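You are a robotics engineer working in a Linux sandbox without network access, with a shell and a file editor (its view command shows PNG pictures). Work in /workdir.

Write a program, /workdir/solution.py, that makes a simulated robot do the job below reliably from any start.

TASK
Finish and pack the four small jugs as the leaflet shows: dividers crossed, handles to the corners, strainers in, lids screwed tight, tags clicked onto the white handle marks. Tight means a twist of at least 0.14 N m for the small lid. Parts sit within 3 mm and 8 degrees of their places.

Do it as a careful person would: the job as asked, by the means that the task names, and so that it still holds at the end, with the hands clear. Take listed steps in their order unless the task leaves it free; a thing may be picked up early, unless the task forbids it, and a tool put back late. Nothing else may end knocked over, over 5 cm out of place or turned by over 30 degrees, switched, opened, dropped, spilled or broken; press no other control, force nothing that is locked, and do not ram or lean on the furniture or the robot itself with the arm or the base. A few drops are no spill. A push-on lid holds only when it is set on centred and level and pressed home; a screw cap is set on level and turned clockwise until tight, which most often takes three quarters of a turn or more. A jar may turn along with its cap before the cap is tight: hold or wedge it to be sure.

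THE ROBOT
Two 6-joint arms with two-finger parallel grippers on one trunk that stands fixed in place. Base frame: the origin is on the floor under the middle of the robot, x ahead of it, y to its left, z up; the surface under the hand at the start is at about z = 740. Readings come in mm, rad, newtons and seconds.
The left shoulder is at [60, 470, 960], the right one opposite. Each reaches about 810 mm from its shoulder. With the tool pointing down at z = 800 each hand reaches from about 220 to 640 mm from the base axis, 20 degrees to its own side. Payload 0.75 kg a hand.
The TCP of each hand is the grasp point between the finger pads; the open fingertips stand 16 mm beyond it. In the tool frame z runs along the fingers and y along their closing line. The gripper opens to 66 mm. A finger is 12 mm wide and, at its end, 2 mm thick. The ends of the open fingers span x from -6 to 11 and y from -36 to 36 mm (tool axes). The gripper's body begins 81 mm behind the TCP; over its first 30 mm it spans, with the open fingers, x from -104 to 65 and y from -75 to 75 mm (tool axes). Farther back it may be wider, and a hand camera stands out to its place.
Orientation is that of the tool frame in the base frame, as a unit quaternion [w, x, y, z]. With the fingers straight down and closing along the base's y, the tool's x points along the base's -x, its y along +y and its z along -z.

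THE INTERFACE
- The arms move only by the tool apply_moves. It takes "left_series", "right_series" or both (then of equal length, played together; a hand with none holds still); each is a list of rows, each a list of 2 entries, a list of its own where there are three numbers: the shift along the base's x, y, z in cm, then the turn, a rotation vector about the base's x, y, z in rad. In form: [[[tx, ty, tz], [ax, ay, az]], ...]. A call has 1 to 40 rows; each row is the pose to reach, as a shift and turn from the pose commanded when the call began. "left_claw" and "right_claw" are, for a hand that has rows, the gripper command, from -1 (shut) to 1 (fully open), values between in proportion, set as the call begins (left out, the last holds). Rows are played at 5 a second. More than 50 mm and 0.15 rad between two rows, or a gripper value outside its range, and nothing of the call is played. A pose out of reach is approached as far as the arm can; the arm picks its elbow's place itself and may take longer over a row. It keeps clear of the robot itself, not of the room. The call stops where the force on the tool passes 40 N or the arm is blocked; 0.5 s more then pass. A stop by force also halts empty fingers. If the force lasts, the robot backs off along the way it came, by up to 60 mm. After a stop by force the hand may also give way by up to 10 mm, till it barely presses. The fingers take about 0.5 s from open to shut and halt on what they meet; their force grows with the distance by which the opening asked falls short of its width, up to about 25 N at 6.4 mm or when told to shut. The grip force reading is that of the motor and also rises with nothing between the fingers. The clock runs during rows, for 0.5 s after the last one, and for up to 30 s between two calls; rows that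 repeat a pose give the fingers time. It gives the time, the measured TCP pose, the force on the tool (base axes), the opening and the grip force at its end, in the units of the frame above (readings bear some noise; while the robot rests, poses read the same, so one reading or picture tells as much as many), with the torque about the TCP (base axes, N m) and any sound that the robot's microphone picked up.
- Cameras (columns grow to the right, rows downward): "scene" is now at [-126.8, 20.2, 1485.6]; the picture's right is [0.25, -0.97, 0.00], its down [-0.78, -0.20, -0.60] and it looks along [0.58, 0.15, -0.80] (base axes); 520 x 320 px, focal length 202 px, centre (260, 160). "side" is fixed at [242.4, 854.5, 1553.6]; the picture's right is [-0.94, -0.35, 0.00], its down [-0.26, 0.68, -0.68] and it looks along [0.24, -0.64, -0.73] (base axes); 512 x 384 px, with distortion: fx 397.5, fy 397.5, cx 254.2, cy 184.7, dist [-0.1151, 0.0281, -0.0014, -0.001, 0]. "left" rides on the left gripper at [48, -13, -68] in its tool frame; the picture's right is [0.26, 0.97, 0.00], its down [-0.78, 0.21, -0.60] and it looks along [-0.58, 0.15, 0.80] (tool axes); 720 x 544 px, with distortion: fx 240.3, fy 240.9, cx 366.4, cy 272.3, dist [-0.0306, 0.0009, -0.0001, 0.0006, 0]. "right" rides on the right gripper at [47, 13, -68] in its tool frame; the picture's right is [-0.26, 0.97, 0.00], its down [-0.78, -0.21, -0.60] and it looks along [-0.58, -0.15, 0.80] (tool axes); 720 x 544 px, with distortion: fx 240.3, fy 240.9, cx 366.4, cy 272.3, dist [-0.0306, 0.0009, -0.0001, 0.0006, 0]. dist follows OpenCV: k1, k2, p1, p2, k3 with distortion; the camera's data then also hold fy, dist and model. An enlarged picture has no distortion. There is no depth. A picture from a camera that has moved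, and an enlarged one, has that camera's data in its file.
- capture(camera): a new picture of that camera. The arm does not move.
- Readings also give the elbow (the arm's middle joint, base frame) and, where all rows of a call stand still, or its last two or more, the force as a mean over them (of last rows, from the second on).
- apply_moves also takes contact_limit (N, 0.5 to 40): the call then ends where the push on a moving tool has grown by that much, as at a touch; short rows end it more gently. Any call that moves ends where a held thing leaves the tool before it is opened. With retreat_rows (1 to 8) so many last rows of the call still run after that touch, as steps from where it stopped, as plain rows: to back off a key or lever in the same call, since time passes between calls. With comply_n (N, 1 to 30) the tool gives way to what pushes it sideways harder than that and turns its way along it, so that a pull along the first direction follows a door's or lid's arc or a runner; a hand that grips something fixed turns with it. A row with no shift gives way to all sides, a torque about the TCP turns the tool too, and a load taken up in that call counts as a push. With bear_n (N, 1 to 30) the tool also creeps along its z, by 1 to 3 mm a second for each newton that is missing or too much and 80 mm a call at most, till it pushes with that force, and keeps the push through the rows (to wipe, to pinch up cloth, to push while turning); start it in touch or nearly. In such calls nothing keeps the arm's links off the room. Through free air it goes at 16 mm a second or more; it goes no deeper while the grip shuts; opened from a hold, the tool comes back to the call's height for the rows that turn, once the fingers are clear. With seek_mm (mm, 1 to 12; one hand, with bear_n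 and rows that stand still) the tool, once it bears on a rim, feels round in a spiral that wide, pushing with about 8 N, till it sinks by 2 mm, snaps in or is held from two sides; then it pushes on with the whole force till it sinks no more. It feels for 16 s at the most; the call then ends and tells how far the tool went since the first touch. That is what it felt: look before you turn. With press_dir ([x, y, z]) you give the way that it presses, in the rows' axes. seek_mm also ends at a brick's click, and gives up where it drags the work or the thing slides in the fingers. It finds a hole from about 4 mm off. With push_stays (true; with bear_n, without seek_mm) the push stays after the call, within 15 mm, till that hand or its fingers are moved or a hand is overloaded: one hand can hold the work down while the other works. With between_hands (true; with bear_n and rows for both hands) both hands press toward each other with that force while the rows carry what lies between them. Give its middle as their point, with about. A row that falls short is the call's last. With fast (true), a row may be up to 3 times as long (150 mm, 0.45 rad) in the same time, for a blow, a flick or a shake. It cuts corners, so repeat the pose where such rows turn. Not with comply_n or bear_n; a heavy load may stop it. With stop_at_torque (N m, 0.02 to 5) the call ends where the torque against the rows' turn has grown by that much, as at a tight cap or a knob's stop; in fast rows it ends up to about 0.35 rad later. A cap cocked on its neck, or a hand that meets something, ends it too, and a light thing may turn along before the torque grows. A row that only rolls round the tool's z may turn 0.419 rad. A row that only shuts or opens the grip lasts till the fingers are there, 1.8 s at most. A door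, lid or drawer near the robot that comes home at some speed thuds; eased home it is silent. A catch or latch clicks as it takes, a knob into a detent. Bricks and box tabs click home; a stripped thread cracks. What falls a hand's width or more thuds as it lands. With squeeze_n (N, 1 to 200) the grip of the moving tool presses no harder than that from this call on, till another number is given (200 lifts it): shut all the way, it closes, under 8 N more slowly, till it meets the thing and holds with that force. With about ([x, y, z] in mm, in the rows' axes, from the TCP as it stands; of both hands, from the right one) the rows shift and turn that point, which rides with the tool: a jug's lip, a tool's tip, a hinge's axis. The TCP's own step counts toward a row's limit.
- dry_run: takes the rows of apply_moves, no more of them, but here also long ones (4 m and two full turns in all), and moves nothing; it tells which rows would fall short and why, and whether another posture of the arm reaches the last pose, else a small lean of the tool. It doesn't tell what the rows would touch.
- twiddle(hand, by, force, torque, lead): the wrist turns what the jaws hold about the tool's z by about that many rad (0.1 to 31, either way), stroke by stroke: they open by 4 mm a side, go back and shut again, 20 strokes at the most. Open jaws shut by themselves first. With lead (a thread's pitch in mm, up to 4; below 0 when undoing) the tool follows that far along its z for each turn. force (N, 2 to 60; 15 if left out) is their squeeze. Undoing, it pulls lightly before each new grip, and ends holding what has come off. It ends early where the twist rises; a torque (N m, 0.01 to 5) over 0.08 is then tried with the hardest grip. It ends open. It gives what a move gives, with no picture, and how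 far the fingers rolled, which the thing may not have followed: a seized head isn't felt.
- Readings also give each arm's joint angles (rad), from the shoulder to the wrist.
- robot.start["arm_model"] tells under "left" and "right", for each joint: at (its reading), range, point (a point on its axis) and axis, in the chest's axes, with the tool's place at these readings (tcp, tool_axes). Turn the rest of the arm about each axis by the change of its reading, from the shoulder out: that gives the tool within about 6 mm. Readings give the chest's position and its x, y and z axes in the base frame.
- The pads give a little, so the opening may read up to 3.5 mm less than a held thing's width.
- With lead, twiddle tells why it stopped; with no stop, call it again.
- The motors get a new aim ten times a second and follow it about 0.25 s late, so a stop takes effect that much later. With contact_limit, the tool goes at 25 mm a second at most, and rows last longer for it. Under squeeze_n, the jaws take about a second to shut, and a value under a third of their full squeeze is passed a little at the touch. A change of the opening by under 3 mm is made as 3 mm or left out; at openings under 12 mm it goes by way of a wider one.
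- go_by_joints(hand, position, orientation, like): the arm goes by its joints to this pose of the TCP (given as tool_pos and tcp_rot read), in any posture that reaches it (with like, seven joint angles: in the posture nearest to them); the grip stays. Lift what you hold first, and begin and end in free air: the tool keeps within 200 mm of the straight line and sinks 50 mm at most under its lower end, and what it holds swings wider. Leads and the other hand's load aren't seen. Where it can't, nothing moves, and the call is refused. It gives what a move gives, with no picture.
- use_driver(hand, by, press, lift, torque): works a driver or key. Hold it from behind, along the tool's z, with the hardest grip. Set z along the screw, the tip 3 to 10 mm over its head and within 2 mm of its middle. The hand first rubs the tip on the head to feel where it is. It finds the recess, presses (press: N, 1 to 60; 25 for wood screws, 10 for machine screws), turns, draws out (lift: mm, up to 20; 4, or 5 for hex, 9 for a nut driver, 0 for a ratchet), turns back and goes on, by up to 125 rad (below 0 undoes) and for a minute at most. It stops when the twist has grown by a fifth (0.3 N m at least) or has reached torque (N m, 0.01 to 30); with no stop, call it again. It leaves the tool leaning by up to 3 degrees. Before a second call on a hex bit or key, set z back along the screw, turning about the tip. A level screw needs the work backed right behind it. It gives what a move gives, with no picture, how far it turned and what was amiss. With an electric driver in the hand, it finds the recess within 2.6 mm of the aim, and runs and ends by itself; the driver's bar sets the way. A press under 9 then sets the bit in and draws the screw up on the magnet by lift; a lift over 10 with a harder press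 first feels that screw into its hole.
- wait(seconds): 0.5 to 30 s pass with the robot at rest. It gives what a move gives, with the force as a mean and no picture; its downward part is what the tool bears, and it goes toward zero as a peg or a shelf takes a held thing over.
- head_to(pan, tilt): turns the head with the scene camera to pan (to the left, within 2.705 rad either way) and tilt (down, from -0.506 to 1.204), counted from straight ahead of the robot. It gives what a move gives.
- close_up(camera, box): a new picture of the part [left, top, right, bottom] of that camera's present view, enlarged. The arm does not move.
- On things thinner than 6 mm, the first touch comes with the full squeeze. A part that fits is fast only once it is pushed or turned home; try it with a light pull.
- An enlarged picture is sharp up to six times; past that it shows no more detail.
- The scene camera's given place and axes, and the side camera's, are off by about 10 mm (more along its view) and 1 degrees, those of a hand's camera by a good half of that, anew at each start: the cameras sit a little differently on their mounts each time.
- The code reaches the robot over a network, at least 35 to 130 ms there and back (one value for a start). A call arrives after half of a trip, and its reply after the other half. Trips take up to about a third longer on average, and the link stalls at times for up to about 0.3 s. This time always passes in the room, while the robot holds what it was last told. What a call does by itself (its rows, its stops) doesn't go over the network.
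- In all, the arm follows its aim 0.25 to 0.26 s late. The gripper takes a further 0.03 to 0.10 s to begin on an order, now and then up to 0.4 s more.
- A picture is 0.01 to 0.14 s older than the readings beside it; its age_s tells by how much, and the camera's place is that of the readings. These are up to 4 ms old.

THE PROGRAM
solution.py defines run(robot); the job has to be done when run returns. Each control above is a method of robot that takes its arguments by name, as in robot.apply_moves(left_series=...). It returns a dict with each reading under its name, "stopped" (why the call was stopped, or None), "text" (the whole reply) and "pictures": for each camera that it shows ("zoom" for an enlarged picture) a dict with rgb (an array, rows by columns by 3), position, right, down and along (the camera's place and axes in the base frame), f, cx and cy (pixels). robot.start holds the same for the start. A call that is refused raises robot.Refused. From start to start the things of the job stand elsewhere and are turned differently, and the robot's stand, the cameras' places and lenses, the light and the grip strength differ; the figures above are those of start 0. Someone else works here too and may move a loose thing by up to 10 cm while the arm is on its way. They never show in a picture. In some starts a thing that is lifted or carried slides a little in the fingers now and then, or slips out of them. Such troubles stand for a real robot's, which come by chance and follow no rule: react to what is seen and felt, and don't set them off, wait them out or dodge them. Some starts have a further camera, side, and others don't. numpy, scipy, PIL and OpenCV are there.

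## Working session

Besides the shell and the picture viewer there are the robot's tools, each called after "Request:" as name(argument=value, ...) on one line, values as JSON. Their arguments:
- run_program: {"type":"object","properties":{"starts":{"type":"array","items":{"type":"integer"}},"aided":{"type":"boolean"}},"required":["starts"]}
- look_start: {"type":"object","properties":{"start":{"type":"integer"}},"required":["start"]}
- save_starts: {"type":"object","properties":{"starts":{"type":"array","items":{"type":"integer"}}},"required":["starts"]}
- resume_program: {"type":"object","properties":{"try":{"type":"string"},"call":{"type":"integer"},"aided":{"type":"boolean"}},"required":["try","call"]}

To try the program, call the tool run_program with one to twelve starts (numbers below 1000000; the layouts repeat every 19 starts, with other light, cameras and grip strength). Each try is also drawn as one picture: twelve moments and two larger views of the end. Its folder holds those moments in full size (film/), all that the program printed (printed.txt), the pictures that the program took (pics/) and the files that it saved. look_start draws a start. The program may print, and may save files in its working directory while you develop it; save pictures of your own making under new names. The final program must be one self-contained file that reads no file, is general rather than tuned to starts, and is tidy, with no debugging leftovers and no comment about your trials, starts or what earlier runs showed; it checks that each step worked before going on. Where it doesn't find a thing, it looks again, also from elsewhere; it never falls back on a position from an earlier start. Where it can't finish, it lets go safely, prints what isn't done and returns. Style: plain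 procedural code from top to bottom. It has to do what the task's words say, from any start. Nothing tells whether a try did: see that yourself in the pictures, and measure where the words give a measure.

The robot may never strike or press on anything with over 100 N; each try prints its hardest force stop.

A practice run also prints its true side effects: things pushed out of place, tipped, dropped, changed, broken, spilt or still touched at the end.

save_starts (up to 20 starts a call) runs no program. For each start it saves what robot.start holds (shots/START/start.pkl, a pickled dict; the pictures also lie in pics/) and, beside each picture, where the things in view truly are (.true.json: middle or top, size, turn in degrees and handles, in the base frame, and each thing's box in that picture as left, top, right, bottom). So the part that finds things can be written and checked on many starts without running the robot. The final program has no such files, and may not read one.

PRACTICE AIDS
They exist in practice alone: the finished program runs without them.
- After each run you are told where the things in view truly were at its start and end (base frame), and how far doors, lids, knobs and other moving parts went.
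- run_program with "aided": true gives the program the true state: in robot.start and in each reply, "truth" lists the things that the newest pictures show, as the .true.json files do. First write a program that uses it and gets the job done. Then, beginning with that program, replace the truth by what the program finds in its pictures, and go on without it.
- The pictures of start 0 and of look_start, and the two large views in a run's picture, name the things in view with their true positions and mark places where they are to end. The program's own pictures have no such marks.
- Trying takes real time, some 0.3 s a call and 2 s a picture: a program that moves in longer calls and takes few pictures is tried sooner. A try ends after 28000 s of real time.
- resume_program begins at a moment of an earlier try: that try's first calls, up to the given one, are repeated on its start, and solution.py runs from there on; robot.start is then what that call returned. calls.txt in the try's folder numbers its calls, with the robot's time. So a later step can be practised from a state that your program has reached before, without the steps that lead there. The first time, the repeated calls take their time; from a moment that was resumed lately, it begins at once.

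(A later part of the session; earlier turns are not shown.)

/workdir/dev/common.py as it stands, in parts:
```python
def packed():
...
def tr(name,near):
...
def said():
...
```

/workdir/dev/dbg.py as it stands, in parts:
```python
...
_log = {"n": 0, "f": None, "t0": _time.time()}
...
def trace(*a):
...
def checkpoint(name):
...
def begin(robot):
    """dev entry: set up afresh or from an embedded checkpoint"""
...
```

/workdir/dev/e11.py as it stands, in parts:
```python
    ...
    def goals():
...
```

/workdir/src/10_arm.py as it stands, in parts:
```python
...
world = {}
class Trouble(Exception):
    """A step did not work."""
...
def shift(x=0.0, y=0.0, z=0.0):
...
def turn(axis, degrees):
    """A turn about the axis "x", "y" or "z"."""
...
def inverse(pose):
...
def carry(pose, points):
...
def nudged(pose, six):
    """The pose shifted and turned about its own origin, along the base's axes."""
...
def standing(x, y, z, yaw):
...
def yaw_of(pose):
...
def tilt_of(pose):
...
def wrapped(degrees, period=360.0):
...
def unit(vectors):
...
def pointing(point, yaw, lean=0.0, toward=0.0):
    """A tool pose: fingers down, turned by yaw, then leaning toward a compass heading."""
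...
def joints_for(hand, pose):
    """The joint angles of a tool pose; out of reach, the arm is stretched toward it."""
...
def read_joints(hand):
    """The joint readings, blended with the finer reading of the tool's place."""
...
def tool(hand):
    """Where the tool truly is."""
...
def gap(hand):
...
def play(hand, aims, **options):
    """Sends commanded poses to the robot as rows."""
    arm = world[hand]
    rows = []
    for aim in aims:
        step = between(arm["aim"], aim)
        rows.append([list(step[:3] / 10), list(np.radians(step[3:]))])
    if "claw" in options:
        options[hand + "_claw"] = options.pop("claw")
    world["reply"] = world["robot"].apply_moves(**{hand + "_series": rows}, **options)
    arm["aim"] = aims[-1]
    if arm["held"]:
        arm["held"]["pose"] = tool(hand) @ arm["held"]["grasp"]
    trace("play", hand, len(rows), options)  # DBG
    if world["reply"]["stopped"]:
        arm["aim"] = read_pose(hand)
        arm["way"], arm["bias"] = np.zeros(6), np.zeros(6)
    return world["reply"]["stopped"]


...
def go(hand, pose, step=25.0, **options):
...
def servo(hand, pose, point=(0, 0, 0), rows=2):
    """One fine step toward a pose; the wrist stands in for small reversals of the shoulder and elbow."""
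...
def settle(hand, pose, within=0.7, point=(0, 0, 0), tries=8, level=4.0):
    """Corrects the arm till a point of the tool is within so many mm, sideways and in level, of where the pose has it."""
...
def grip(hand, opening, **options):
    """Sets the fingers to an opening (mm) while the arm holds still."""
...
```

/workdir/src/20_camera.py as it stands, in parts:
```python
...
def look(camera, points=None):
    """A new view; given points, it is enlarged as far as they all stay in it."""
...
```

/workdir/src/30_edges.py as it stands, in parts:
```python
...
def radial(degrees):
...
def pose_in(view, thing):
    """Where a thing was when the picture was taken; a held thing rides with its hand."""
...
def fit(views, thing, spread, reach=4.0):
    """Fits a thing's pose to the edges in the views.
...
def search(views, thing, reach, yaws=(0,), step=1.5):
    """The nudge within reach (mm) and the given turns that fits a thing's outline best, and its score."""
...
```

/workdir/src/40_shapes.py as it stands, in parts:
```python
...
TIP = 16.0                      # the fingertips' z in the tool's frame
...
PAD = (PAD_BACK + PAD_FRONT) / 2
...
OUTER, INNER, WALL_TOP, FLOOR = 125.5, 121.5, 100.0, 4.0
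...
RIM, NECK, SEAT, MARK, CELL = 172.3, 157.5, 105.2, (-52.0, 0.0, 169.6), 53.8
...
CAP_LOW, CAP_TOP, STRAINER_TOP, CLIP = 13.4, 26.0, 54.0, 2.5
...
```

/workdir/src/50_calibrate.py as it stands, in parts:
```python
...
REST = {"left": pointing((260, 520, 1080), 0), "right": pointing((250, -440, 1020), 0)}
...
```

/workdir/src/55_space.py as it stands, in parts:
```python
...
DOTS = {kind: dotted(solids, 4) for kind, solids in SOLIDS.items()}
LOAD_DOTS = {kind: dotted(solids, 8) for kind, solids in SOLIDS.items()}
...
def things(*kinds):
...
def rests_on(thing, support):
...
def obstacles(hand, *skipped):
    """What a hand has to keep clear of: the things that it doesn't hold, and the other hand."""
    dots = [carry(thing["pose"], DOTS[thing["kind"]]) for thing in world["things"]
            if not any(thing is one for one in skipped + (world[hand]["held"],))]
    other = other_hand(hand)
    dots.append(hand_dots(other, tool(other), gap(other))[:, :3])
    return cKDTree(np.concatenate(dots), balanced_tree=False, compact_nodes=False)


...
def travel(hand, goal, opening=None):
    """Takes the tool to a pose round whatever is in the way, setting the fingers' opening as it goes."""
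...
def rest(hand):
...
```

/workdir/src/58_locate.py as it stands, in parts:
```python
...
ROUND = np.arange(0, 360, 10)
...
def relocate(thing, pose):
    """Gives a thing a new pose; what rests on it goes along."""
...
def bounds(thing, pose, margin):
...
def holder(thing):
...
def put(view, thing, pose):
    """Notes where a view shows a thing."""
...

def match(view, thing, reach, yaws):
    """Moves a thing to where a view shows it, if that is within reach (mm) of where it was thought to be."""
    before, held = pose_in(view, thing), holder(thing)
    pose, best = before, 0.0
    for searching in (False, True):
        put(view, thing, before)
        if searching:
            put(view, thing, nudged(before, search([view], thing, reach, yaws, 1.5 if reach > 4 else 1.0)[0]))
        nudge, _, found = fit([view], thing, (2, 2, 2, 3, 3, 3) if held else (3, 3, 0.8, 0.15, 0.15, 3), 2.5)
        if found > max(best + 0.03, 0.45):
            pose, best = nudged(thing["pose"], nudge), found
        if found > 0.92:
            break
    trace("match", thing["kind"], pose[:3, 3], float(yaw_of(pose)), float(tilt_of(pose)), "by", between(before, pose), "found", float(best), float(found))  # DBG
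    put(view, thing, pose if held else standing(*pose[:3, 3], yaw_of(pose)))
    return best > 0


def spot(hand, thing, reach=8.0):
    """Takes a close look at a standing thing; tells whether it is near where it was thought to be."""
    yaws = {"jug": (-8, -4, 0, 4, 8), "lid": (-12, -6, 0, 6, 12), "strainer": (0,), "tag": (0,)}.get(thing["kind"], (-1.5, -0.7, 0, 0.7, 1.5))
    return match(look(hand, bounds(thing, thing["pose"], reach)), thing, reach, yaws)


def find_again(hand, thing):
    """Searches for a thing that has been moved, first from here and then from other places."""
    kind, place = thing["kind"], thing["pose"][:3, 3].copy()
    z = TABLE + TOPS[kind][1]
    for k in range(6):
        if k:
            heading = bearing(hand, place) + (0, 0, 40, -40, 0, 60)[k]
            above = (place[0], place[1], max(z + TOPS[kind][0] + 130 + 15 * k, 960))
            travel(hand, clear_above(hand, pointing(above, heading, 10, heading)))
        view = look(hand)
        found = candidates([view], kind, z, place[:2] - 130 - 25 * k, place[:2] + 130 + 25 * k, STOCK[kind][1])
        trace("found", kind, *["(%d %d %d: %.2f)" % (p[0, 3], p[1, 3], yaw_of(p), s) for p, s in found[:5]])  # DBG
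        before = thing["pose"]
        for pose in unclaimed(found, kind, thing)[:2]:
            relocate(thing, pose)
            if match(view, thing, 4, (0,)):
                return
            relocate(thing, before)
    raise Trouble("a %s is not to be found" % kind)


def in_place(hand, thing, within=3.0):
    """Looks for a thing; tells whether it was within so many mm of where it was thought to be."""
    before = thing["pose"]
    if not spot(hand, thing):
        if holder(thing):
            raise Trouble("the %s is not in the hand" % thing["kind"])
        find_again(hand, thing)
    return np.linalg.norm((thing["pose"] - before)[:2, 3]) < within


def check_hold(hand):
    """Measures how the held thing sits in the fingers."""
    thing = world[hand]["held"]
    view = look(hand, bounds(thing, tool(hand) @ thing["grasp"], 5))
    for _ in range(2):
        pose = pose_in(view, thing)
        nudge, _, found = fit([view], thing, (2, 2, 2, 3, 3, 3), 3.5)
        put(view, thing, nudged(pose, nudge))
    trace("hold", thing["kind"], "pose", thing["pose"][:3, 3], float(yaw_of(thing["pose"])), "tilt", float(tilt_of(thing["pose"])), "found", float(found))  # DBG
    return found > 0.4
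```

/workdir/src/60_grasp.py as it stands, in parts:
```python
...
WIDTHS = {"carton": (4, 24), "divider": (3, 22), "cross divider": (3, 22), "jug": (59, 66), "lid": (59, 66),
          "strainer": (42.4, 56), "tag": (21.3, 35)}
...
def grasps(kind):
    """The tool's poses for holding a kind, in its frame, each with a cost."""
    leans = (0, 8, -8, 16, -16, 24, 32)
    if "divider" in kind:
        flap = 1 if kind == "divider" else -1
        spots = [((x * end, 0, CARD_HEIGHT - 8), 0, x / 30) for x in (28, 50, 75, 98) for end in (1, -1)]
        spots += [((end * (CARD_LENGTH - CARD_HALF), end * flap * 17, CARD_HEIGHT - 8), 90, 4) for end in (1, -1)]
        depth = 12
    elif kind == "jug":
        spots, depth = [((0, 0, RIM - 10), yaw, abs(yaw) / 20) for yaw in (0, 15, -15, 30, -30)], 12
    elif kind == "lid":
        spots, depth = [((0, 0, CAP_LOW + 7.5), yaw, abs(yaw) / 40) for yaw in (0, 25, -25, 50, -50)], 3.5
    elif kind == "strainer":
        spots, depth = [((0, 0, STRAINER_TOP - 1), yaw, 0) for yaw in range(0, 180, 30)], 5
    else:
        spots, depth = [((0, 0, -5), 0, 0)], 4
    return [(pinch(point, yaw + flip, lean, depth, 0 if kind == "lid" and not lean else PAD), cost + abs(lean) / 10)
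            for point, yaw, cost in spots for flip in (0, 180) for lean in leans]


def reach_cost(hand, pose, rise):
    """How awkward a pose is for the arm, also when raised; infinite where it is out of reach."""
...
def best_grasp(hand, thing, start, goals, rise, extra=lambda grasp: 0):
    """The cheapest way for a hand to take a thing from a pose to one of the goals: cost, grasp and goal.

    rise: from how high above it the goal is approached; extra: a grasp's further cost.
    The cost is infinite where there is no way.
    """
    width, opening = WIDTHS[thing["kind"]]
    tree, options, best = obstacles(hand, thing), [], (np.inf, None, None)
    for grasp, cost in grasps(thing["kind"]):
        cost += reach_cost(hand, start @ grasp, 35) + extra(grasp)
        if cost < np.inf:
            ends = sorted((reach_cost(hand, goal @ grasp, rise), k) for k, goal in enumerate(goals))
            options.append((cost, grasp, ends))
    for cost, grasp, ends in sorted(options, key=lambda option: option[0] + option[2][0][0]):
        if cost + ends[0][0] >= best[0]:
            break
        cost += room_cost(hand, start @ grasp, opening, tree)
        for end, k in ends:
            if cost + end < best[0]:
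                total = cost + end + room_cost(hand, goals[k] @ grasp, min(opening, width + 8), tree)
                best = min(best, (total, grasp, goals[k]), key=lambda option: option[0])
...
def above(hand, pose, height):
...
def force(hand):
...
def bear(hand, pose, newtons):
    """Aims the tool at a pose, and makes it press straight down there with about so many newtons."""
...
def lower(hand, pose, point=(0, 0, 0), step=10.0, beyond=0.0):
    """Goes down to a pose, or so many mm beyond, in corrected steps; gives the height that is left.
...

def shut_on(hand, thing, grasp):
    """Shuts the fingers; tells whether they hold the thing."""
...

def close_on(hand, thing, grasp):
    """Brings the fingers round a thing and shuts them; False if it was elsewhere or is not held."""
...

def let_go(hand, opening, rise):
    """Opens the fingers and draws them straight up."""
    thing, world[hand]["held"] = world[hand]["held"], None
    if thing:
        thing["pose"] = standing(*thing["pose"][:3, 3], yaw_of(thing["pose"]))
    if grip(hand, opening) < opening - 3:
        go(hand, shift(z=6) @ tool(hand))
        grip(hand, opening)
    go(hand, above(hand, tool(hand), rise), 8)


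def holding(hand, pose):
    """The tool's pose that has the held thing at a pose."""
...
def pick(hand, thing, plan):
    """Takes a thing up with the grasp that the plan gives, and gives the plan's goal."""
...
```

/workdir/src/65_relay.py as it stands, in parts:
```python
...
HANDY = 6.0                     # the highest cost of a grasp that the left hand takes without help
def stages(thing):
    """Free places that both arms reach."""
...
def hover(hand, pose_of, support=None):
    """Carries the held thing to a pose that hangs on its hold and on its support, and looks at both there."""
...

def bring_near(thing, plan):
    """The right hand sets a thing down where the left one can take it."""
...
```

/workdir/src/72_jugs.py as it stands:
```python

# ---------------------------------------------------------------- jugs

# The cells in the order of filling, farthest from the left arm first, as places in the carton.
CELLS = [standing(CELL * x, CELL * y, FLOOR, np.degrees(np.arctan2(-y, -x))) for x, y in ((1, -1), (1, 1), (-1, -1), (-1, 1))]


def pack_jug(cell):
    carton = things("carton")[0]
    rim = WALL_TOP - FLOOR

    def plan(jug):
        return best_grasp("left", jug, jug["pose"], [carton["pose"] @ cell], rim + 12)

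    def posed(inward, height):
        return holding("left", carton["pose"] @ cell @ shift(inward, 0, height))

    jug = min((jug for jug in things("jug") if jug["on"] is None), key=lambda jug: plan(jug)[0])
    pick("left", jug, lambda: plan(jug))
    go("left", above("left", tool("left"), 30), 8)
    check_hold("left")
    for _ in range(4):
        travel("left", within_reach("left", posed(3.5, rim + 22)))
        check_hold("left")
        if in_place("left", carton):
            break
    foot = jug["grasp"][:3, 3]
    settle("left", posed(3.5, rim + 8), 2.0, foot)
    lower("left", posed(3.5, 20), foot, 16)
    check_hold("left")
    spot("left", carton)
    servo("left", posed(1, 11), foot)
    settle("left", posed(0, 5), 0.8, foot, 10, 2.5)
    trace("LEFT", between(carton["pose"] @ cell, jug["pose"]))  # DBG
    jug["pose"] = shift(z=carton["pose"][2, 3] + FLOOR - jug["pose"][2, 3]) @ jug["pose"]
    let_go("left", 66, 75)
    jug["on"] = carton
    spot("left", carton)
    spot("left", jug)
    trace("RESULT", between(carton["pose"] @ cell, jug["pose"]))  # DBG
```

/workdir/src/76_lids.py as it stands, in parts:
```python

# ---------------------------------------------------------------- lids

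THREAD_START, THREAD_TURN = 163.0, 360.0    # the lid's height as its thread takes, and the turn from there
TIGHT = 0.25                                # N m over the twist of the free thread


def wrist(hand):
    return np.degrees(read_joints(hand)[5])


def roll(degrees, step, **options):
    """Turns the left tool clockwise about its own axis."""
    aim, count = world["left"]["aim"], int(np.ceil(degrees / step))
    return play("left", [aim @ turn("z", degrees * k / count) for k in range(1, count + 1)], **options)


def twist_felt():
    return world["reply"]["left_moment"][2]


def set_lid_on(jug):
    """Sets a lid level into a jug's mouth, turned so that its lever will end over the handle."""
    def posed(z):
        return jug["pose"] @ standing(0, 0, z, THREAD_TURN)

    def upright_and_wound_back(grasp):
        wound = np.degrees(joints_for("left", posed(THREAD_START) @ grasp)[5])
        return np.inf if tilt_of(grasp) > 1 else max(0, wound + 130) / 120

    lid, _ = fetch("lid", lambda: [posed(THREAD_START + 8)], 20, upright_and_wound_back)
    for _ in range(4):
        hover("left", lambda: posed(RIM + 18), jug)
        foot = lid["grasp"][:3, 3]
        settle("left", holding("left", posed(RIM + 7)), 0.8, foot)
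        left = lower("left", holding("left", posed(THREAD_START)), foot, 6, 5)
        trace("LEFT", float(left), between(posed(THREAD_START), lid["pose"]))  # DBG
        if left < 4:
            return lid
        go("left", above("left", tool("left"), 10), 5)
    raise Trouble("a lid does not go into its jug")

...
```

```bash
cd /workdir
python - <<'E'
def sub(p,a,b):
    s=open(p).read(); assert s.count(a)==1,(p,a,s.count(a)); open(p,'w').write(s.replace(a,b))
def between(p,a,b,new):
    s=open(p).read(); i=s.index(a); j=s.index(b,i) if b else len(s); open(p,'w').write(s[:i]+new+s[j:])

sub('src/10_arm.py','''arm["held"]["pose"] = tool(hand) @ arm["held"]["grasp"]''','''relocate(arm["held"], tool(hand) @ arm["held"]["grasp"])''')
sub('src/55_space.py','''            if not any(thing is one for one in skipped + (world[hand]["held"],))]''',
'''            if not rests_on(thing, world[hand]["held"]) and not any(thing is one for one in skipped)]''')

between('src/58_locate.py','def match(','def find_again','''def match(view, thing, reach, yaws):
    """Moves a thing to where a view shows it, if that is within reach (mm) of where it was thought to be."""
    before, held = pose_in(view, thing), holder(thing)
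    pose, best = before, 0.0
    searches = [(1.0, 0, ()), (0.92, reach, yaws)] + [(0.84, 2, ROUND)] * (thing["kind"] in ("jug", "lid") and not held)
    for enough, area, turns in searches:
        if best > enough:
            break
        put(view, thing, pose if turns is ROUND else before)
        if area:
            put(view, thing, nudged(thing["pose"], search([view], thing, area, turns, 1.5 if area > 4 else 1.0)[0]))
        nudge, _, found = fit([view], thing, (2, 2, 2, 3, 3, 3) if held else (3, 3, 0.8, 0.15, 0.15, 3), 2.5)
        if found > max(best + 0.03, 0.45):
            pose, best = nudged(thing["pose"], nudge), found
    trace("match", thing["kind"], pose[:3, 3], float(yaw_of(pose)), float(tilt_of(pose)), "by", between(before, pose), "found", float(best), float(found))  # DBG
    put(view, thing, pose if held else standing(*pose[:3, 3], yaw_of(pose)))
    return best > 0


def spot(hand, thing, reach=8.0):
    """Takes a close look at a standing thing; tells whether it is near where it was thought to be."""
    yaws = {"jug": range(-16, 17, 4), "lid": range(-12, 13, 6), "strainer": (0,), "tag": (0,)}
    view = look(hand, bounds(thing, thing["pose"], reach))
    return match(view, thing, reach, yaws.get(thing["kind"], (-1.5, -0.7, 0, 0.7, 1.5)))


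''')
between('src/58_locate.py','def in_place(','def check_hold','''def in_place(hand, thing, within=3.0):
    """Looks for a thing; tells whether it was within so many mm of where it was thought to be."""
    before = thing["pose"]
    if not spot(hand, thing):
        if holder(thing):
            raise Trouble("the %s is not in the hand" % thing["kind"])
        if thing["on"] is None:
            find_again(hand, thing)
        elif in_place(hand, thing["on"]) and not spot(hand, thing, 16):
            raise Trouble("a %s is not where it was put" % thing["kind"])
    change = between(before, thing["pose"])
    return np.linalg.norm(change[:2]) < within and abs(change[5]) < 2.5 * within


''')

p='src/60_grasp.py'
sub(p,'''    elif kind == "jug":
        spots''','''    elif kind == "carton":
        middle, leans, depth = (INNER + OUTER) / 2, (0, 12, -12), 12
        spots = [((-middle, y, WALL_TOP - 8), 90, 0) for y in range(-90, 91, 30)]
        spots += [((x, middle, WALL_TOP - 8), 0, 0) for x in range(-90, 91, 30)]
    elif kind == "jug":
        spots''')
sub(p,'''    tree, options, best = obstacles(hand, thing), [], (np.inf, None, None)''','''    tree = obstacles(hand, thing, *[lid for lid in things("lid") if lid["on"] is thing])
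    options, best = [], (np.inf, None, None)''')
between(p,'def shut_on(','def close_on','''def fits_grip(hand, thing):
    """Whether the fingers' opening is that of a hold on the thing."""
    return gap(hand) > 0.7 and abs(gap(hand) - WIDTHS[thing["kind"]][0] + 1.5) < 3.5


def shut_on(hand, thing, grasp):
    """Shuts the fingers; tells whether they hold the thing."""
    grip(hand, 0)
    if not fits_grip(hand, thing):
        return False
    if holder(thing):
        world[holder(thing)]["held"] = None
    world[hand]["held"] = thing
    held = inverse(tool(hand)) @ thing["pose"]
    thing["grasp"] = shift(y=-carry(held @ grasp, (PAD, 0, TIP))[1]) @ held
    return True


''')
between(p,'def let_go(','def holding','''def let_go(hand, opening, rise):
    """Opens the fingers and draws them straight up."""
    thing, world[hand]["held"] = world[hand]["held"], None
    if thing:
        relocate(thing, standing(*thing["pose"][:3, 3], yaw_of(thing["pose"])))
    if grip(hand, opening) < opening - 3:
        go(hand, shift(z=6) @ tool(hand))
        grip(hand, opening)
    go(hand, above(hand, tool(hand), rise), 8)


''')

open('src/68_carton.py','w').write('''

# ---------------------------------------------------------------- the carton

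# The cells in the order of filling, farthest from the left arm first, as places in the carton.
CELLS = [standing(CELL * x, CELL * y, FLOOR, np.degrees(np.arctan2(-y, -x))) for x, y in ((1, -1), (1, 1), (-1, -1), (-1, 1))]
FARTHEST = 562.0                # from the left shoulder to a jug whose lid the upright tool reaches


def overreach(pose):
    """By how much a cell of the carton at this pose is too far away."""
    return max(np.linalg.norm((pose @ cell)[:2, 3] - world["left"]["shoulder"][:2]) for cell in CELLS) - FARTHEST


def pulls(carton):
    """Short, free shifts of the carton toward the left arm, the best first."""
    others = cKDTree(np.concatenate([carry(thing["pose"], DOTS[thing["kind"]]) for thing in world["things"]
                                     if not rests_on(thing, carton)]))
    walls = carry(carton["pose"], LOAD_DOTS["carton"])

    def cost(way):
        over, length = overreach(shift(*way) @ carton["pose"]), np.linalg.norm(way)
        return length + 5 * max(0, over + 10) + 100 * (over > 0) + 60 * (length > 45)

    ways = sorted((length * way for length in range(14, 170, 6) for way in radial(range(90, 200, 10))), key=cost)
    return [way for way in ways[:120] if min(others.query(walls + share * way)[0].min() for share in (0.5, 1)) > 14]


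def draw_carton_near():
    """Slides the carton toward the left arm by its wall, if a cell is out of that arm's reach."""
    carton = things("carton")[0]

    def plan():
        for way in pulls(carton)[:12:3]:
            def off_centre(grasp):
                return abs(np.cross(unit(way), (carton["pose"] @ grasp)[:3, 3] - carton["pose"][:3, 3])[2]) / 15

            best = best_grasp("left", carton, carton["pose"], [shift(*way) @ carton["pose"]], 50, off_centre)
            if best[0] < np.inf:
                return best
        return np.inf, None, None

    for _ in range(2):
        if overreach(carton["pose"]) < 0 or plan()[0] == np.inf:
            return
        goal, height = pick("left", carton, plan), carton["pose"][2, 3]
        go("left", holding("left", goal), 6)
        relocate(carton, shift(z=height - carton["pose"][2, 3]) @ carton["pose"])
        let_go("left", 20, 90)
        in_place("left", carton)
        trace("PULLED", between(goal, carton["pose"]), float(overreach(carton["pose"])))  # DBG
''')

open('src/72_jugs.py','w').write('''

# ---------------------------------------------------------------- jugs

def place_of(jug):
    return things("carton")[0]["pose"] @ jug["cell"]


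def stand_jug(jug):
    """Lets the held jug down on its place from just above it."""
    carton, foot = things("carton")[0], jug["grasp"][:3, 3]
    servo("left", holding("left", place_of(jug) @ shift(1, 0, 10)), foot)
    settle("left", holding("left", place_of(jug) @ shift(z=5)), 0.8, foot, 10, 3.5)
    trace("LEFT", between(place_of(jug), jug["pose"]))  # DBG
    relocate(jug, shift(z=place_of(jug)[2, 3] - jug["pose"][2, 3]) @ jug["pose"])
    jug["on"] = carton
    let_go("left", 66, 85)


def view_jug(jug):
    """Finds a packed jug and the carton from above, with the camera on the side of the handle if it can."""
    if np.linalg.norm((tool("left") - jug["pose"])[:2, 3]) > 70 or tool("left")[2, 3] < jug["pose"][2, 3] + RIM + 50:
        travel("left", above("left", jug["pose"] @ jug_plan(jug)[1], 85), 66)
    in_place("left", things("carton")[0])
    in_place("left", jug)


def jug_plan(jug):
    return best_grasp("left", jug, jug["pose"], [place_of(jug)], WALL_TOP + 8 if jug["on"] is None else 12)


def centre_jug(jug):
    """Measures how a jug stands in its cell, and sets it right where it is off."""
    for attempt in range(5):
        view_jug(jug)
        off = inverse(place_of(jug)) @ jug["pose"]
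        miss = max(np.hypot(*off[:2, 3]), np.linalg.norm(carry(off, (-20, 0, 0))[:2] + (20, 0)), abs(yaw_of(off)) / 2.7)
        trace("JUG", off[:2, 3], float(yaw_of(off)), "miss", float(miss))  # DBG
        if miss < 1.7 + 0.25 * attempt:
            return
        pick("left", jug, lambda: jug_plan(jug))
        go("left", above("left", tool("left"), 12), 4)
        check_hold("left")
        stand_jug(jug)
    raise Trouble("a jug does not stay on its place")


def pack_jug(cell):
    carton, rim = things("carton")[0], WALL_TOP - FLOOR
    jug = world["left"]["held"]
    if jug is None:
        loose = [jug for jug in things("jug") if jug["on"] is None]
        for jug in loose:
            jug["cell"] = cell
        jug = min(loose, key=lambda jug: jug_plan(jug)[0])
        pick("left", jug, lambda: jug_plan(jug))
        go("left", above("left", tool("left"), 30), 8)
        check_hold("left")
    hover("left", lambda: place_of(jug) @ shift(3.5, 0, rim + 22), carton)
    foot = jug["grasp"][:3, 3]
    settle("left", holding("left", place_of(jug) @ shift(3.5, 0, rim + 8)), 2.0, foot)
    if lower("left", holding("left", place_of(jug) @ shift(3.5, 0, 20)), foot, 16) > 12:
        raise Trouble("a jug does not go down into its cell")
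    check_hold("left")
    spot("left", carton)
    stand_jug(jug)
''')

open('src/76_lids.py','w').write('''

# ---------------------------------------------------------------- lids

THREAD_START, THREAD_TURN = 163.0, 360.0    # the lid's height as its thread takes, and the turn from there
SNUG, TIGHT = 0.17, 0.34                    # N m as read; the wrist's friction adds up to 0.05


def wrist(hand):
    return np.degrees(read_joints(hand)[5])


def roll(degrees, step, **options):
    """Turns the left tool clockwise about its own axis; gives the angle by which it went."""
    aim, count, before = world["left"]["aim"], int(np.ceil(degrees / step)), wrist("left")
    stopped = play("left", [aim @ turn("z", degrees * k / count) for k in range(1, count + 1)], **options)
    return wrist("left") - before, stopped


def twist_felt():
    return world["reply"]["left_moment"][2]


def set_lid_on(jug):
    """Sets a lid level into a jug's mouth, turned so that its lever will end over the handle."""
    def posed(z):
        return jug["pose"] @ standing(0, 0, z, THREAD_TURN)

    def upright_and_wound_back(grasp):
        wound = np.degrees(joints_for("left", posed(THREAD_START) @ grasp)[5])
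        return np.inf if tilt_of(grasp) > 1 else max(0, wound) / 60

    lid, _ = fetch("lid", lambda: [posed(THREAD_START + 8)], 12, upright_and_wound_back)
    for _ in range(4):
        hover("left", lambda: posed(RIM + 18), jug)
        foot = lid["grasp"][:3, 3]
        settle("left", holding("left", posed(RIM + 7)), 0.8, foot)
        left = lower("left", holding("left", posed(THREAD_START)), foot, 6, 5)
        trace("LEFT", float(left), between(posed(THREAD_START), lid["pose"]))  # DBG
        if left < 4:
            lid["on"], lid["turned"] = jug, 0.0
            return
        go("left", above("left", tool("left"), 12), 5)
    raise Trouble("a lid does not go into its jug")


def release_lid(lid):
    """Lets go of a lid that sits in its jug."""
    jug = lid["on"]
    lid["pose"] = standing(*carry(jug["pose"], (0, 0, THREAD_START - min(lid["turned"], THREAD_TURN) / 120)), yaw_of(lid["pose"]))
    pose, world["left"]["held"] = lid["pose"], None
    let_go("left", 66, 58)
    lid["pose"] = pose


def regrip(lid):
    """Takes a lid that sits in its jug anew, upright and with the wrist wound back."""
    def plan():
        upright = [grasp for grasp, _ in grasps("lid") if tilt_of(grasp) < 1]
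        return 0, min(upright, key=lambda grasp: wrapped(np.degrees(joints_for("left", lid["pose"] @ grasp)[5]) - 15)), None

    if holder(lid):
        release_lid(lid)
    pick("left", lid, plan)


def tighten(lid):
    """Screws a lid down till it stops. The hand presses on it, so that the jug stands firm on its place."""
    axis, lead = place_of(lid["on"])[:2, 3], np.zeros(2)

    def press(newtons):
        now = tool("left")
        lead[:] = np.clip(lead + 0.5 * (axis - now[:2, 3]), -6, 6)
        bear("left", pointing((*(axis + lead), now[2, 3]), yaw_of(now) + 180), newtons)

    fresh = holder(lid) and np.hypot(*lid["grasp"][:2, 3]) < 2 and tilt_of(lid["grasp"]) < 2
    firm, stop_at, snug_at = False, -np.inf, np.inf
    for _ in range(90):
        ahead = THREAD_TURN - lid["turned"]
        if not fresh or wrist("left") > 160 or (ahead < 200 and wrist("left") + ahead > 140 and not firm):
            regrip(lid)
            fresh, firm, lead[:] = True, False, 0
        if ahead > 30 and twist_felt() < SNUG:
            press(10)
            went, _ = roll(min(60, ahead - 25, 166 - wrist("left")), 8, stop_at_torque=0.2)
            firm = False
        else:
            if not firm:
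                press(15)
            went, _ = roll(4 if twist_felt() < SNUG else 2, 2)
            firm = True
        lid["turned"] += went
        trace("TURN", float(lid["turned"]), "twist", float(twist_felt()), "Fz", float(force("left")[2]), lid["pose"][:3, 3])  # DBG
        snug_at = min(snug_at, lid["turned"]) if twist_felt() > SNUG else np.inf
        if twist_felt() > TIGHT or (lid["turned"] > snug_at + 35 and twist_felt() > SNUG + 0.04):
            if lid["turned"] > THREAD_TURN - 8 or lid["turned"] < stop_at + 10:
                return
            stop_at, fresh = lid["turned"], False
    raise Trouble("a lid does not get tight")


def screw_lid(jug):
    if not any(lid["on"] is jug for lid in things("lid")):
        set_lid_on(jug)
    lid = next(lid for lid in things("lid") if lid["on"] is jug)
    tighten(lid)
    release_lid(lid)
    in_place("left", lid)
    seen = lid["pose"]
    in_place("left", jug)
    lid["pose"] = standing(*carry(jug["pose"], (0, 0, THREAD_START - 3)), yaw_of(seen))
    trace("RESULT", between(jug["pose"], seen), "jug", between(place_of(jug), jug["pose"]))  # DBG
''')

open('src/78_tags.py','w').write('''

# ---------------------------------------------------------------- tags

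def hang(hand, tag, support, local):
    """Hangs the held tag astride its support; the disc goes down beside it first. Gives the height that is left."""
    def posed(height, aside=0.0):
        return support["pose"] @ local @ shift(0, -aside, height)

    hover(hand, lambda: posed(78, 9), support)
    lower(hand, holding(hand, posed(28, 7)), step=18)
    check_hold(hand)
    spot(hand, support)
    legs = carry(tag["grasp"], (0, 0, -14))
    servo(hand, holding(hand, posed(22, 1)), legs)
    settle(hand, holding(hand, posed(19, -0.3)), 0.7, legs)
    look(hand, bounds(tag, tag["pose"], 10))  # DBG
    left = lower(hand, holding(hand, posed(0)), legs, 6, 4)
    trace("LEFT", float(left), between(posed(0), tag["pose"]))  # DBG
    look(hand, bounds(tag, tag["pose"], 10))  # DBG
    return left


TAG_PLACE = shift(MARK[0], 0, MARK[2] + CLIP)
''')

p='src/65_relay.py'
between(p,'def bring_near(',None,'''def set_down(hand, pose):
    """Sets the held thing down at a pose: a tag on the rail, anything else on the table."""
    thing = world[hand]["held"]
    if thing["kind"] == "tag":
        rail = things("rail")[0]
        if hang(hand, thing, rail, inverse(rail["pose"]) @ pose) > 7:
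            raise Trouble("a tag does not go on the rail")
    else:
        hover(hand, lambda: shift(z=35) @ pose)
        foot = thing["grasp"][:3, 3]
        settle(hand, holding(hand, shift(z=28) @ pose), 3.0, foot)
        lower(hand, holding(hand, pose), foot)
    relocate(thing, shift(z=pose[2, 3] - thing["pose"][2, 3]) @ thing["pose"])
    let_go(hand, WIDTHS[thing["kind"]][1], 50)


def bring_near(thing, plan):
    """The right hand sets a thing down where the left one can take it."""
    rest("left")
    yaws = (0,) if thing["kind"] == "tag" else range(0, 360, 45)
    places = stages(thing)
    if not places:
        raise Trouble("there is no room to pass on a %s" % thing["kind"])
    stage = min(places, key=lambda pose: plan(pose)[0])
    stage = pick("right", thing, lambda: best_grasp("right", thing, thing["pose"], [stage @ turn("z", yaw) for yaw in yaws], 35))
    go("right", above("right", tool("right"), 35), 10)
    set_down("right", stage)
    in_place("right", thing)
    rest("right")


def fetch(kind, goals, rise, extra=lambda grasp: 0):
    """The left hand takes the nearest loose thing of a kind for one of the goals; gives the thing and that goal."""
    def plan(start):
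        return best_grasp("left", thing, start, goals(), rise, extra)

    thing = world["left"]["held"]
    if thing:
        return thing, min(goals(), key=lambda goal: reach_cost("left", holding("left", goal), rise))
    loose = [thing for thing in things(kind) if thing["on"] is None]
    thing = min(loose, key=lambda one: (min(HANDY, best_grasp("left", one, one["pose"], goals(), rise, extra)[0]),
                                        -one["pose"][1, 3]))
    trace("PLAN", kind, thing["pose"][:3, 3], float(plan(thing["pose"])[0]))  # DBG
    if plan(thing["pose"])[0] > HANDY:
        bring_near(thing, plan)
    goal = pick("left", thing, lambda: plan(thing["pose"]))
    go("left", above("left", tool("left"), 35), 10)
    return thing, goal
''')
E
cat > /tmp/p.py <<'E'
exec(open('/workdir/dev/off.py').read()); exec(open('/workdir/dev/common.py').read())
import time
d=pickle.load(open('runs/028_start0/cp_str.pkl','rb')); world.update(d['world']); world['reply']=d['reply']
_log['off']=True
c=things('carton')[0]
for j,cell,l in zip(packed(),CELLS,things('lid')): j['cell']=cell; l['on']=j; l['pose']=j['pose']@shift(z=160)
print([ (t['pose'][:3,3].round(),round(yaw_of(t['pose']))) for t in things('tag','rail')])
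for xy in ((460,210),(441,216),(473,220),(465,200),(450,190)):
    relocate(c,standing(*xy,742,0)); print(xy,overreach(c['pose']))
    tags=sorted(things('tag'),key=lambda t:-t['pose'][1,3]); tag=tags[0]
    for j in packed():
        goal=[j['pose']@TAG_PLACE@shift(z=12)]
        out=[]
        for st in [tag['pose']]+stages(tag):
            cost,g,_=best_grasp('left',tag,st,goal,20)
            out.append('%.1f'%cost+('' if g is None else '(%d %d)'%(np.degrees(np.arcsin(g[0,2])),yaw_of(g))))
        print('  ',out)
print([ (p[:3,3].round(),round(yaw_of(p))) for p in stages(tag)])
E
timeout 500 python /tmp/p.py
```

```text
[(array([456., -96., 806.]), -91), (array([460., -16., 808.]), -90), (array([458., -70., 808.]), -90), (array([ 458., -124.,  808.]), -90), (array([ 458., -180.,  808.]), -90)]
(460, 210) -10.271008555830917
   ['inf', 'inf', '5.9(-16 0)', 'inf', '5.5(-16 0)']
   ['6.9(16 180)', '6.0(16 180)', '5.9(-16 0)', '5.6(16 180)', '5.5(-16 0)']
   ['6.8(24 180)', '6.0(16 180)', '5.9(-16 0)', '5.6(16 180)', '5.5(-16 0)']
   ['6.8(24 180)', '6.0(16 180)', '7.7(-15 180)', '5.6(16 180)', '7.7(-16 0)']
(441, 216) -29.278797118042235
   ['inf', 'inf', '5.8(-24 0)', 'inf', '5.5(-16 0)']
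   ['6.8(24 180)', '5.8(24 180)', '5.8(-24 0)', '5.6(16 180)', '5.5(-16 0)']
   ['6.8(24 180)', '5.8(24 180)', '5.8(-24 0)', '5.6(16 180)', '5.5(-16 0)']
   ['6.8(24 180)', '5.8(24 180)', '8.2(-16 0)', '5.6(16 180)', '7.8(-16 0)']
(473, 220) -5.046967868923389
   ['inf', 'inf', '5.8(-24 0)', 'inf', '5.6(-24 0)']
   ['7.3(16 180)', '6.3(16 180)', '5.8(-15 180)', '6.0(16 180)', '5.5(-16 0)']
   ['6.7(15 0)', '5.8(24 180)', '5.8(-15 180)', '5.6(24 180)', '5.5(-16 0)']
   ['6.7(15 0)', '5.8(24 180)', '5.8(-15 180)', '5.6(24 180)', '7.3(-16 0)']
(465, 200) -0.44512289536658045
   ['inf', 'inf', '6.8(-16 0)', 'inf', '7.8(-16 0)']
   ['6.9(16 180)', '6.0(16 180)', '5.9(-16 0)', '6.9(16 180)', '6.8(-16 0)']
   ['6.9(16 180)', '6.0(16 180)', '5.9(-16 0)', '6.9(16 180)', '6.8(-16 0)']
   ['6.9(16 180)', '6.0(16 180)', '8.2(-16 0)', '6.9(16 180)', '9.1(-16 0)']
(450, 190) -6.6794799397379165
   ['inf', 'inf', '7.7(-16 0)', 'inf', '7.1(-16 0)']
   ['7.5(16 180)', '7.5(16 180)', '7.5(-16 0)', '6.9(16 180)', '6.9(-16 0)']
   ['7.5(16 180)', '7.5(16 180)', '7.5(-16 0)', '6.9(16 180)', '6.9(-16 0)']
   ['7.5(16 180)', '7.5(16 180)', '10.1(-16 0)', '6.9(16 180)', '9.5(-16 0)']
[(array([457., -15., 808.]), -91), (array([457., -15., 808.]), 89), (array([458.,  -8., 808.]), -91), (array([458.,  -8., 808.]), 89)]
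```

```bash
cd /workdir && python - <<'E'
def sub(p,a,b):
    s=open(p).read(); assert s.count(a)==1,(p,a,s.count(a)); open(p,'w').write(s.replace(a,b))
p='src/65_relay.py'
sub(p,'''def bring_near(thing, plan):
    """The right hand sets a thing down where the left one can take it."""
    rest("left")
    yaws = (0,) if thing["kind"] == "tag" else range(0, 360, 45)
    places = stages(thing)
    if not places:
        raise Trouble("there is no room to pass on a %s" % thing["kind"])
    stage = min(places, key=lambda pose: plan(pose)[0])
''','''def bring_near(thing, stage):
    """The right hand sets a thing down where the left one can take it."""
    rest("left")
    yaws = (0,) if thing["kind"] == "tag" else range(0, 360, 45)
''')
sub(p,'''    if plan(thing["pose"])[0] > HANDY:
        bring_near(thing, plan)
''','''    if plan(thing["pose"])[0] > HANDY:
        stage = min([thing["pose"]] + stages(thing), key=lambda pose: plan(pose)[0] + 2 * (pose is not thing["pose"]))
        if stage is not thing["pose"]:
            bring_near(thing, stage)
''')
sub(p,'''(min(HANDY, best_grasp("left", one, one["pose"], goals(), rise, extra)[0]),''','''(min(10, best_grasp("left", one, one["pose"], goals(), rise, extra)[0]),''')
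E
cat >> dev/common.py <<'E'
def name_cells():
    for j,cell in zip(packed(),CELLS): j['cell']=cell
E
cat > dev/e15.py <<'E'
def run(robot):
    begin(robot); h='left'; name_cells()
    jug=packed()[1]
    def show(t,see=True):
        out=t,force(h),between(jug['pose']@TAG_PLACE,tag['pose']).round(1),'gap',gap(h),said()
        if see: look(h,bounds(tag,tag['pose'],10)); out+=(tr('small jug',jug['pose'][:3,3]),tr('clip tag',tag['pose'][:3,3]))
        print(*out)
    tag,_=fetch('tag',lambda:[jug['pose']@TAG_PLACE@shift(z=12)],20)
    checkpoint('tagheld')
    print('left',hang(h,tag,jug,TAG_PLACE)); show('hung')
    checkpoint('hung')
    P=tool(h)
    for n in (5,10,15,20,25,30):
        bear(h,P,n); s=said(); show(n)
        if 'click' in str(s): break
    let_go(h,35,50); show('end')
E
python mk.py dev/e15.py runs/028_start0/cp_str.pkl
```

```text
resume at call 464
1983 lines
```

Request:
resume_program(try="028_start0", call=464, aided=true)

```text
start 0: the program crashed; ended at 639 s after 1 calls; force stops 0; side effects: none; picture: runs/033_start0/film.png
truly, at the start (base frame, mm): display carton middle [489.0, 194.0, 790.0], turned -90.0 degrees; card divider middle [535.0, -90.0, 785.0], turned -90.0 degrees; card divider middle [618.0, -72.0, 785.0], turned -99.0 degrees; small jug middle [383.0, 412.0, 826.0], turned -2.0 degrees; tea strainer middle [404.0, 26.0, 767.0], turned -86.0 degrees; small jug middle [353.0, 533.0, 826.0], turned -5.0 degrees; tea strainer middle [407.0, -57.0, 767.0], turned -103.0 degrees; small jug middle [566.0, 418.0, 826.0], turned 19.0 degrees; tea strainer middle [412.0, -131.0, 767.0], turned -92.0 degrees; small jug middle [632.0, 583.0, 826.0], turned -9.0 degrees; tea strainer middle [515.0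, -258.0, 767.0], turned -88.0 degrees; small lid middle [311.0, 36.0, 756.0], turned 38.0 degrees; clip tag middle [460.0, -14.0, 780.0], turned -90.0 degrees; small lid middle [311.0, -52.0, 756.0], turned 32.0 degrees; clip tag middle [460.0, -68.0, 780.0], turned -90.0 degrees; small lid middle [312.0, -141.0, 756.0], turned 43.0 degrees
truly, at the end (base frame, mm): display carton middle [485.0, 194.0, 790.0], turned -90.0 degrees; card divider middle [486.0, 192.0, 789.0], turned -90.0 degrees; card divider middle [486.0, 193.0, 789.0], turned 0.0 degrees; small jug middle [551.0, 121.0, 830.0], turned 136.0 degrees; tea strainer middle [537.0, 136.0, 876.0], turned -158.0 degrees; small jug middle [416.0, 127.0, 830.0], turned 45.0 degrees; tea strainer middle [537.0, 247.0, 876.0], turned -173.0 degrees; small jug middle [552.0, 262.0, 830.0], turned -135.0 degrees; tea strainer middle [431.0, 141.0, 876.0], turned -18.0 degrees; small jug middle [416.0, 262.0, 830.0], turned -45.0 degrees; tea strainer middle [432.0, 248.0, 876.0], turned -46.0 degrees; small lid middle [293.0, 95.0, 756.0], turned 40.0 degrees; clip tag middle [460.0, -14.0, 780.0], turned -90.0 degrees; small lid middle [311.0, -52.0, 756.0], turned 32.0 degrees; clip tag middle [460.0, -68.0, 780.0], turned -90.0 degrees; small lid middle [312.0, -141.0, 756.0], turned 43.0 degrees
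Traceback (most recent call last):
  File "solution.py", line 1975, in run
    tag,_=fetch('tag',lambda:[jug['pose']@TAG_PLACE@shift(z=12)],20)
          ~~~~~^^^^^^^^^^^^^^^^^^^^^^^^^^^^^^^^^^^^^^^^^^^^^^^^^^^^^
  File "solution.py", line 1558, in fetch
    bring_near(thing, stage)
    ~~~~~~~~~~^^^^^^^^^^^^^^
  File "solution.py", line 1536, in bring_near
    stage = pick("right", thing, lambda: best_grasp("right", thing, thing["pose"], [stage @ turn("z", yaw) for yaw in yaws], 35))
  File "solution.py", line 1485, in pick
    raise Trouble("the %s hand could not take a %s" % (hand, thing["kind"]))
<run_path>.Trouble: the right hand could not take a tag
```

```bash
cd /workdir && cat > /tmp/p.py <<'E'
exec(open('/workdir/dev/off.py').read()); exec(open('/workdir/dev/common.py').read())
import time
d=pickle.load(open('runs/028_start0/cp_str.pkl','rb')); world.update(d['world']); world['reply']=d['reply']
_log['off']=True
name_cells()
c=things('carton')[0]
tags=sorted(things('tag'),key=lambda t:-t['pose'][1,3]); tag=tags[0]
def s(r): return '%.1f'%r[0]+('' if r[1] is None else '(%d %d)'%(np.degrees(np.arcsin(r[1][0,2])),yaw_of(r[1])))
for j in packed():
    goal=[j['pose']@TAG_PLACE@shift(z=12)]
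    print([s(best_grasp('left',tag,st,goal,20)) for st in [tag['pose']]+stages(tag)])
ST=stages(tag); world['things']=[t for t in world['things'] if t is not tag]
tool_=tool
def tool(h): return REST[h]
for t in tags[1:]:
    print(t['pose'][:3,3],[s(best_grasp('right',t,t['pose'],[st],35)) for st in ST])
E
timeout 500 python /tmp/p.py
```

```text
['inf', 'inf', 'inf', 'inf', 'inf']
['inf', 'inf', '7.4(-16 0)', 'inf', '7.3(-16 0)']
['7.5(16 180)', '7.5(16 180)', '7.4(-16 0)', '7.4(16 180)', '7.3(-16 0)']
['7.5(16 180)', '7.5(16 180)', '9.4(-16 0)', '7.4(16 180)', '9.3(-16 0)']
[458. -70. 808.] ['5.4(-15 180)', '7.3(8 180)', '5.7(-15 180)', '7.7(7 0)']
[ 458. -124.  808.] ['5.8(-15 180)', '6.0(7 0)', '6.0(-15 180)', '6.3(7 0)']
[ 458. -180.  808.] ['6.1(-15 180)', '6.1(15 0)', '6.4(-15 180)', '6.4(15 0)']
```

```bash
cd /workdir && python - <<'E'
def between(p,a,b,new):
    s=open(p).read(); i=s.index(a); j=s.index(b,i) if b else len(s); open(p,'w').write(s[:i]+new+s[j:])
between('src/65_relay.py','def bring_near(',None,'''def relay_plan(thing, stage):
    yaws = (0,) if thing["kind"] == "tag" else range(0, 360, 45)
    return best_grasp("right", thing, thing["pose"], [stage @ turn("z", yaw) for yaw in yaws], 35)


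def bring_near(thing, stage):
    """The right hand sets a thing down where the left one can take it."""
    stage = pick("right", thing, lambda: relay_plan(thing, stage))
    go("right", above("right", tool("right"), 35), 10)
    set_down("right", stage)
    in_place("right", thing)
    rest("right")


def fetch(kind, goals, rise, extra=lambda grasp: 0):
    """The left hand takes the handiest loose thing of a kind for one of the goals; gives the thing and that goal."""
    def plan(thing, start):
        return best_grasp("left", thing, start, goals(), rise, extra)

    thing = world["left"]["held"]
    if thing:
        return thing, min(goals(), key=lambda goal: reach_cost("left", holding("left", goal), rise))
    loose = sorted((one for one in things(kind) if one["on"] is None), key=lambda one: -one["pose"][1, 3])
    cost, thing = min(((plan(one, one["pose"])[0], one) for one in loose), key=lambda option: option[0])
    trace("PLAN", kind, thing["pose"][:3, 3], float(cost))  # DBG
    if cost > HANDY:
        relays = [(plan(one, stage)[0] + 0.3 * k, one, stage) for k, one in enumerate(loose) for stage in stages(one)]
        for relayed, one, stage in sorted(relays, key=lambda option: option[0]):
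            if relayed + 2 >= cost:
                break
            rest("left")
            if relay_plan(one, stage)[0] < np.inf:
                thing = one
                bring_near(thing, stage)
                break
    goal = pick("left", thing, lambda: plan(thing, thing["pose"]))
    go("left", above("left", tool("left"), 35), 10)
    return thing, goal
''')
E
sed -i 's/jug=packed()\[1\]/jug=packed()[2]/' dev/e15.py
python mk.py dev/e15.py runs/028_start0/cp_str.pkl
```

```text
resume at call 464
1991 lines
```

Request:
resume_program(try="028_start0", call=464, aided=true)

```text
start 0: the program ran to its end; ended at 677 s after 41 calls; force stops 0; side effects: none; picture: runs/034_start0/film.png
truly, at the start (base frame, mm): display carton middle [489.0, 194.0, 790.0], turned -90.0 degrees; card divider middle [535.0, -90.0, 785.0], turned -90.0 degrees; card divider middle [618.0, -72.0, 785.0], turned -99.0 degrees; small jug middle [383.0, 412.0, 826.0], turned -2.0 degrees; tea strainer middle [404.0, 26.0, 767.0], turned -86.0 degrees; small jug middle [353.0, 533.0, 826.0], turned -5.0 degrees; tea strainer middle [407.0, -57.0, 767.0], turned -103.0 degrees; small jug middle [566.0, 418.0, 826.0], turned 19.0 degrees; tea strainer middle [412.0, -131.0, 767.0], turned -92.0 degrees; small jug middle [632.0, 583.0, 826.0], turned -9.0 degrees; tea strainer middle [515.0, -258.0, 767.0], turned -88.0 degrees; small lid middle [311.0, 36.0, 756.0], turned 38.0 degrees; clip tag middle [460.0, -14.0, 780.0], turned -90.0 degrees; small lid middle [311.0, -52.0, 756.0], turned 32.0 degrees; clip tag middle [460.0, -68.0, 780.0], turned -90.0 degrees; small lid middle [312.0, -141.0, 756.0], turned 43.0 degrees
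truly, at the end (base frame, mm): display carton middle [485.0, 194.0, 790.0], turned -90.0 degrees; card divider middle [486.0, 192.0, 789.0], turned -90.0 degrees; card divider middle [486.0, 193.0, 789.0], turned 0.0 degrees; small jug middle [551.0, 121.0, 830.0], turned 136.0 degrees; small jug middle [418.0, 128.0, 830.0], turned 45.0 degrees; tea strainer middle [537.0, 247.0, 876.0], turned -173.0 degrees; small jug middle [552.0, 262.0, 830.0], turned -135.0 degrees; tea strainer middle [433.0, 141.0, 876.0], turned -18.0 degrees; small jug middle [416.0, 262.0, 830.0], turned -45.0 degrees; tea strainer middle [432.0, 248.0, 876.0], turned -46.0 degrees; small lid middle [293.0, 95.0, 756.0], turned 40.0 degrees; clip tag middle [395.0, 102.0, 898.0], turned 10.0 degrees; small lid middle [311.0, -52.0, 756.0], turned 32.0 degrees; clip tag middle [460.0, -68.0, 780.0], turned -90.0 degrees; small lid middle [312.0, -141.0, 756.0], turned 43.0 degrees; clip tag middle [460.0, -122.0, 780.0], turned -90.0 degrees
left 15.343871282604368
hung [-1.4  1.7  5.3] [-1.2 -2.4 15.4 -0.4 -0.2 -0.1] gap 19.3  [[416.0, 126.0, 830.0], 45.0, 1, [743.0, 917.0]] [[392.0, 98.0, 906.0], 48.0, 4, [878.0, 935.0]]
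5 [ 1.6 -3.9  3.5] [-0.9 -3.  15.5 -0.6 -0.3 -0.2] gap 19.3  [[416.0, 126.0, 830.0], 45.0, 1, [743.0, 917.0]] [[392.0, 97.0, 907.0], 48.0, 3, [878.0, 935.0]]
10 [ 3.1 -7.5  9.3] [-1.1 -3.9 15.4 -1.2 -0.7 -0.4] gap 19.3  [[416.0, 125.0, 830.0], 45.0, 1, [743.0, 918.0]] [[392.0, 96.0, 907.0], 48.0, 3, [878.0, 935.0]]
15 [ 2.4 -6.2 12.9] [-1.8 -5.2 15.4 -1.7 -1.  -0.5] gap 19.3  [[415.0, 125.0, 830.0], 45.0, 2, [742.0, 919.0]] [[391.0, 95.0, 906.0], 48.0, 2, [878.0, 935.0]]
20 [ 1.8 -4.2 14.2] [-2.1 -6.3 15.4 -2.  -1.4 -0.6] gap 19.3  [[415.0, 124.0, 831.0], 45.0, 2, [742.0, 919.0]] [[391.0, 93.0, 906.0], 48.0, 2, [878.0, 935.0]]
25 [-0.3 -2.8 19.4] [-2.3 -7.2 15.  -2.3 -1.7 -1. ] gap 19.3  [[415.0, 124.0, 831.0], 45.0, 3, [741.0, 920.0]] [[391.0, 92.0, 906.0], 47.0, 2, [878.0, 934.0]]
30 [-1.8 -2.5 23.8] [-1.5 -7.8 15.2 -2.5 -1.8 -1.2] gap 19.3  [[416.0, 123.0, 831.0], 45.0, 3, [741.0, 920.0]] [[392.0, 92.0, 906.0], 47.0, 2, [878.0, 935.0]]
end [ 1.7 -1.3 -3.9] [-1.5 -7.8 15.2  0.   0.  -1.2] gap 35.2  [[418.0, 128.0, 830.0], 45.0, 0, [744.0, 916.0]] [[395.0, 102.0, 898.0], 10.0, 57, [874.0, 923.0]]
```

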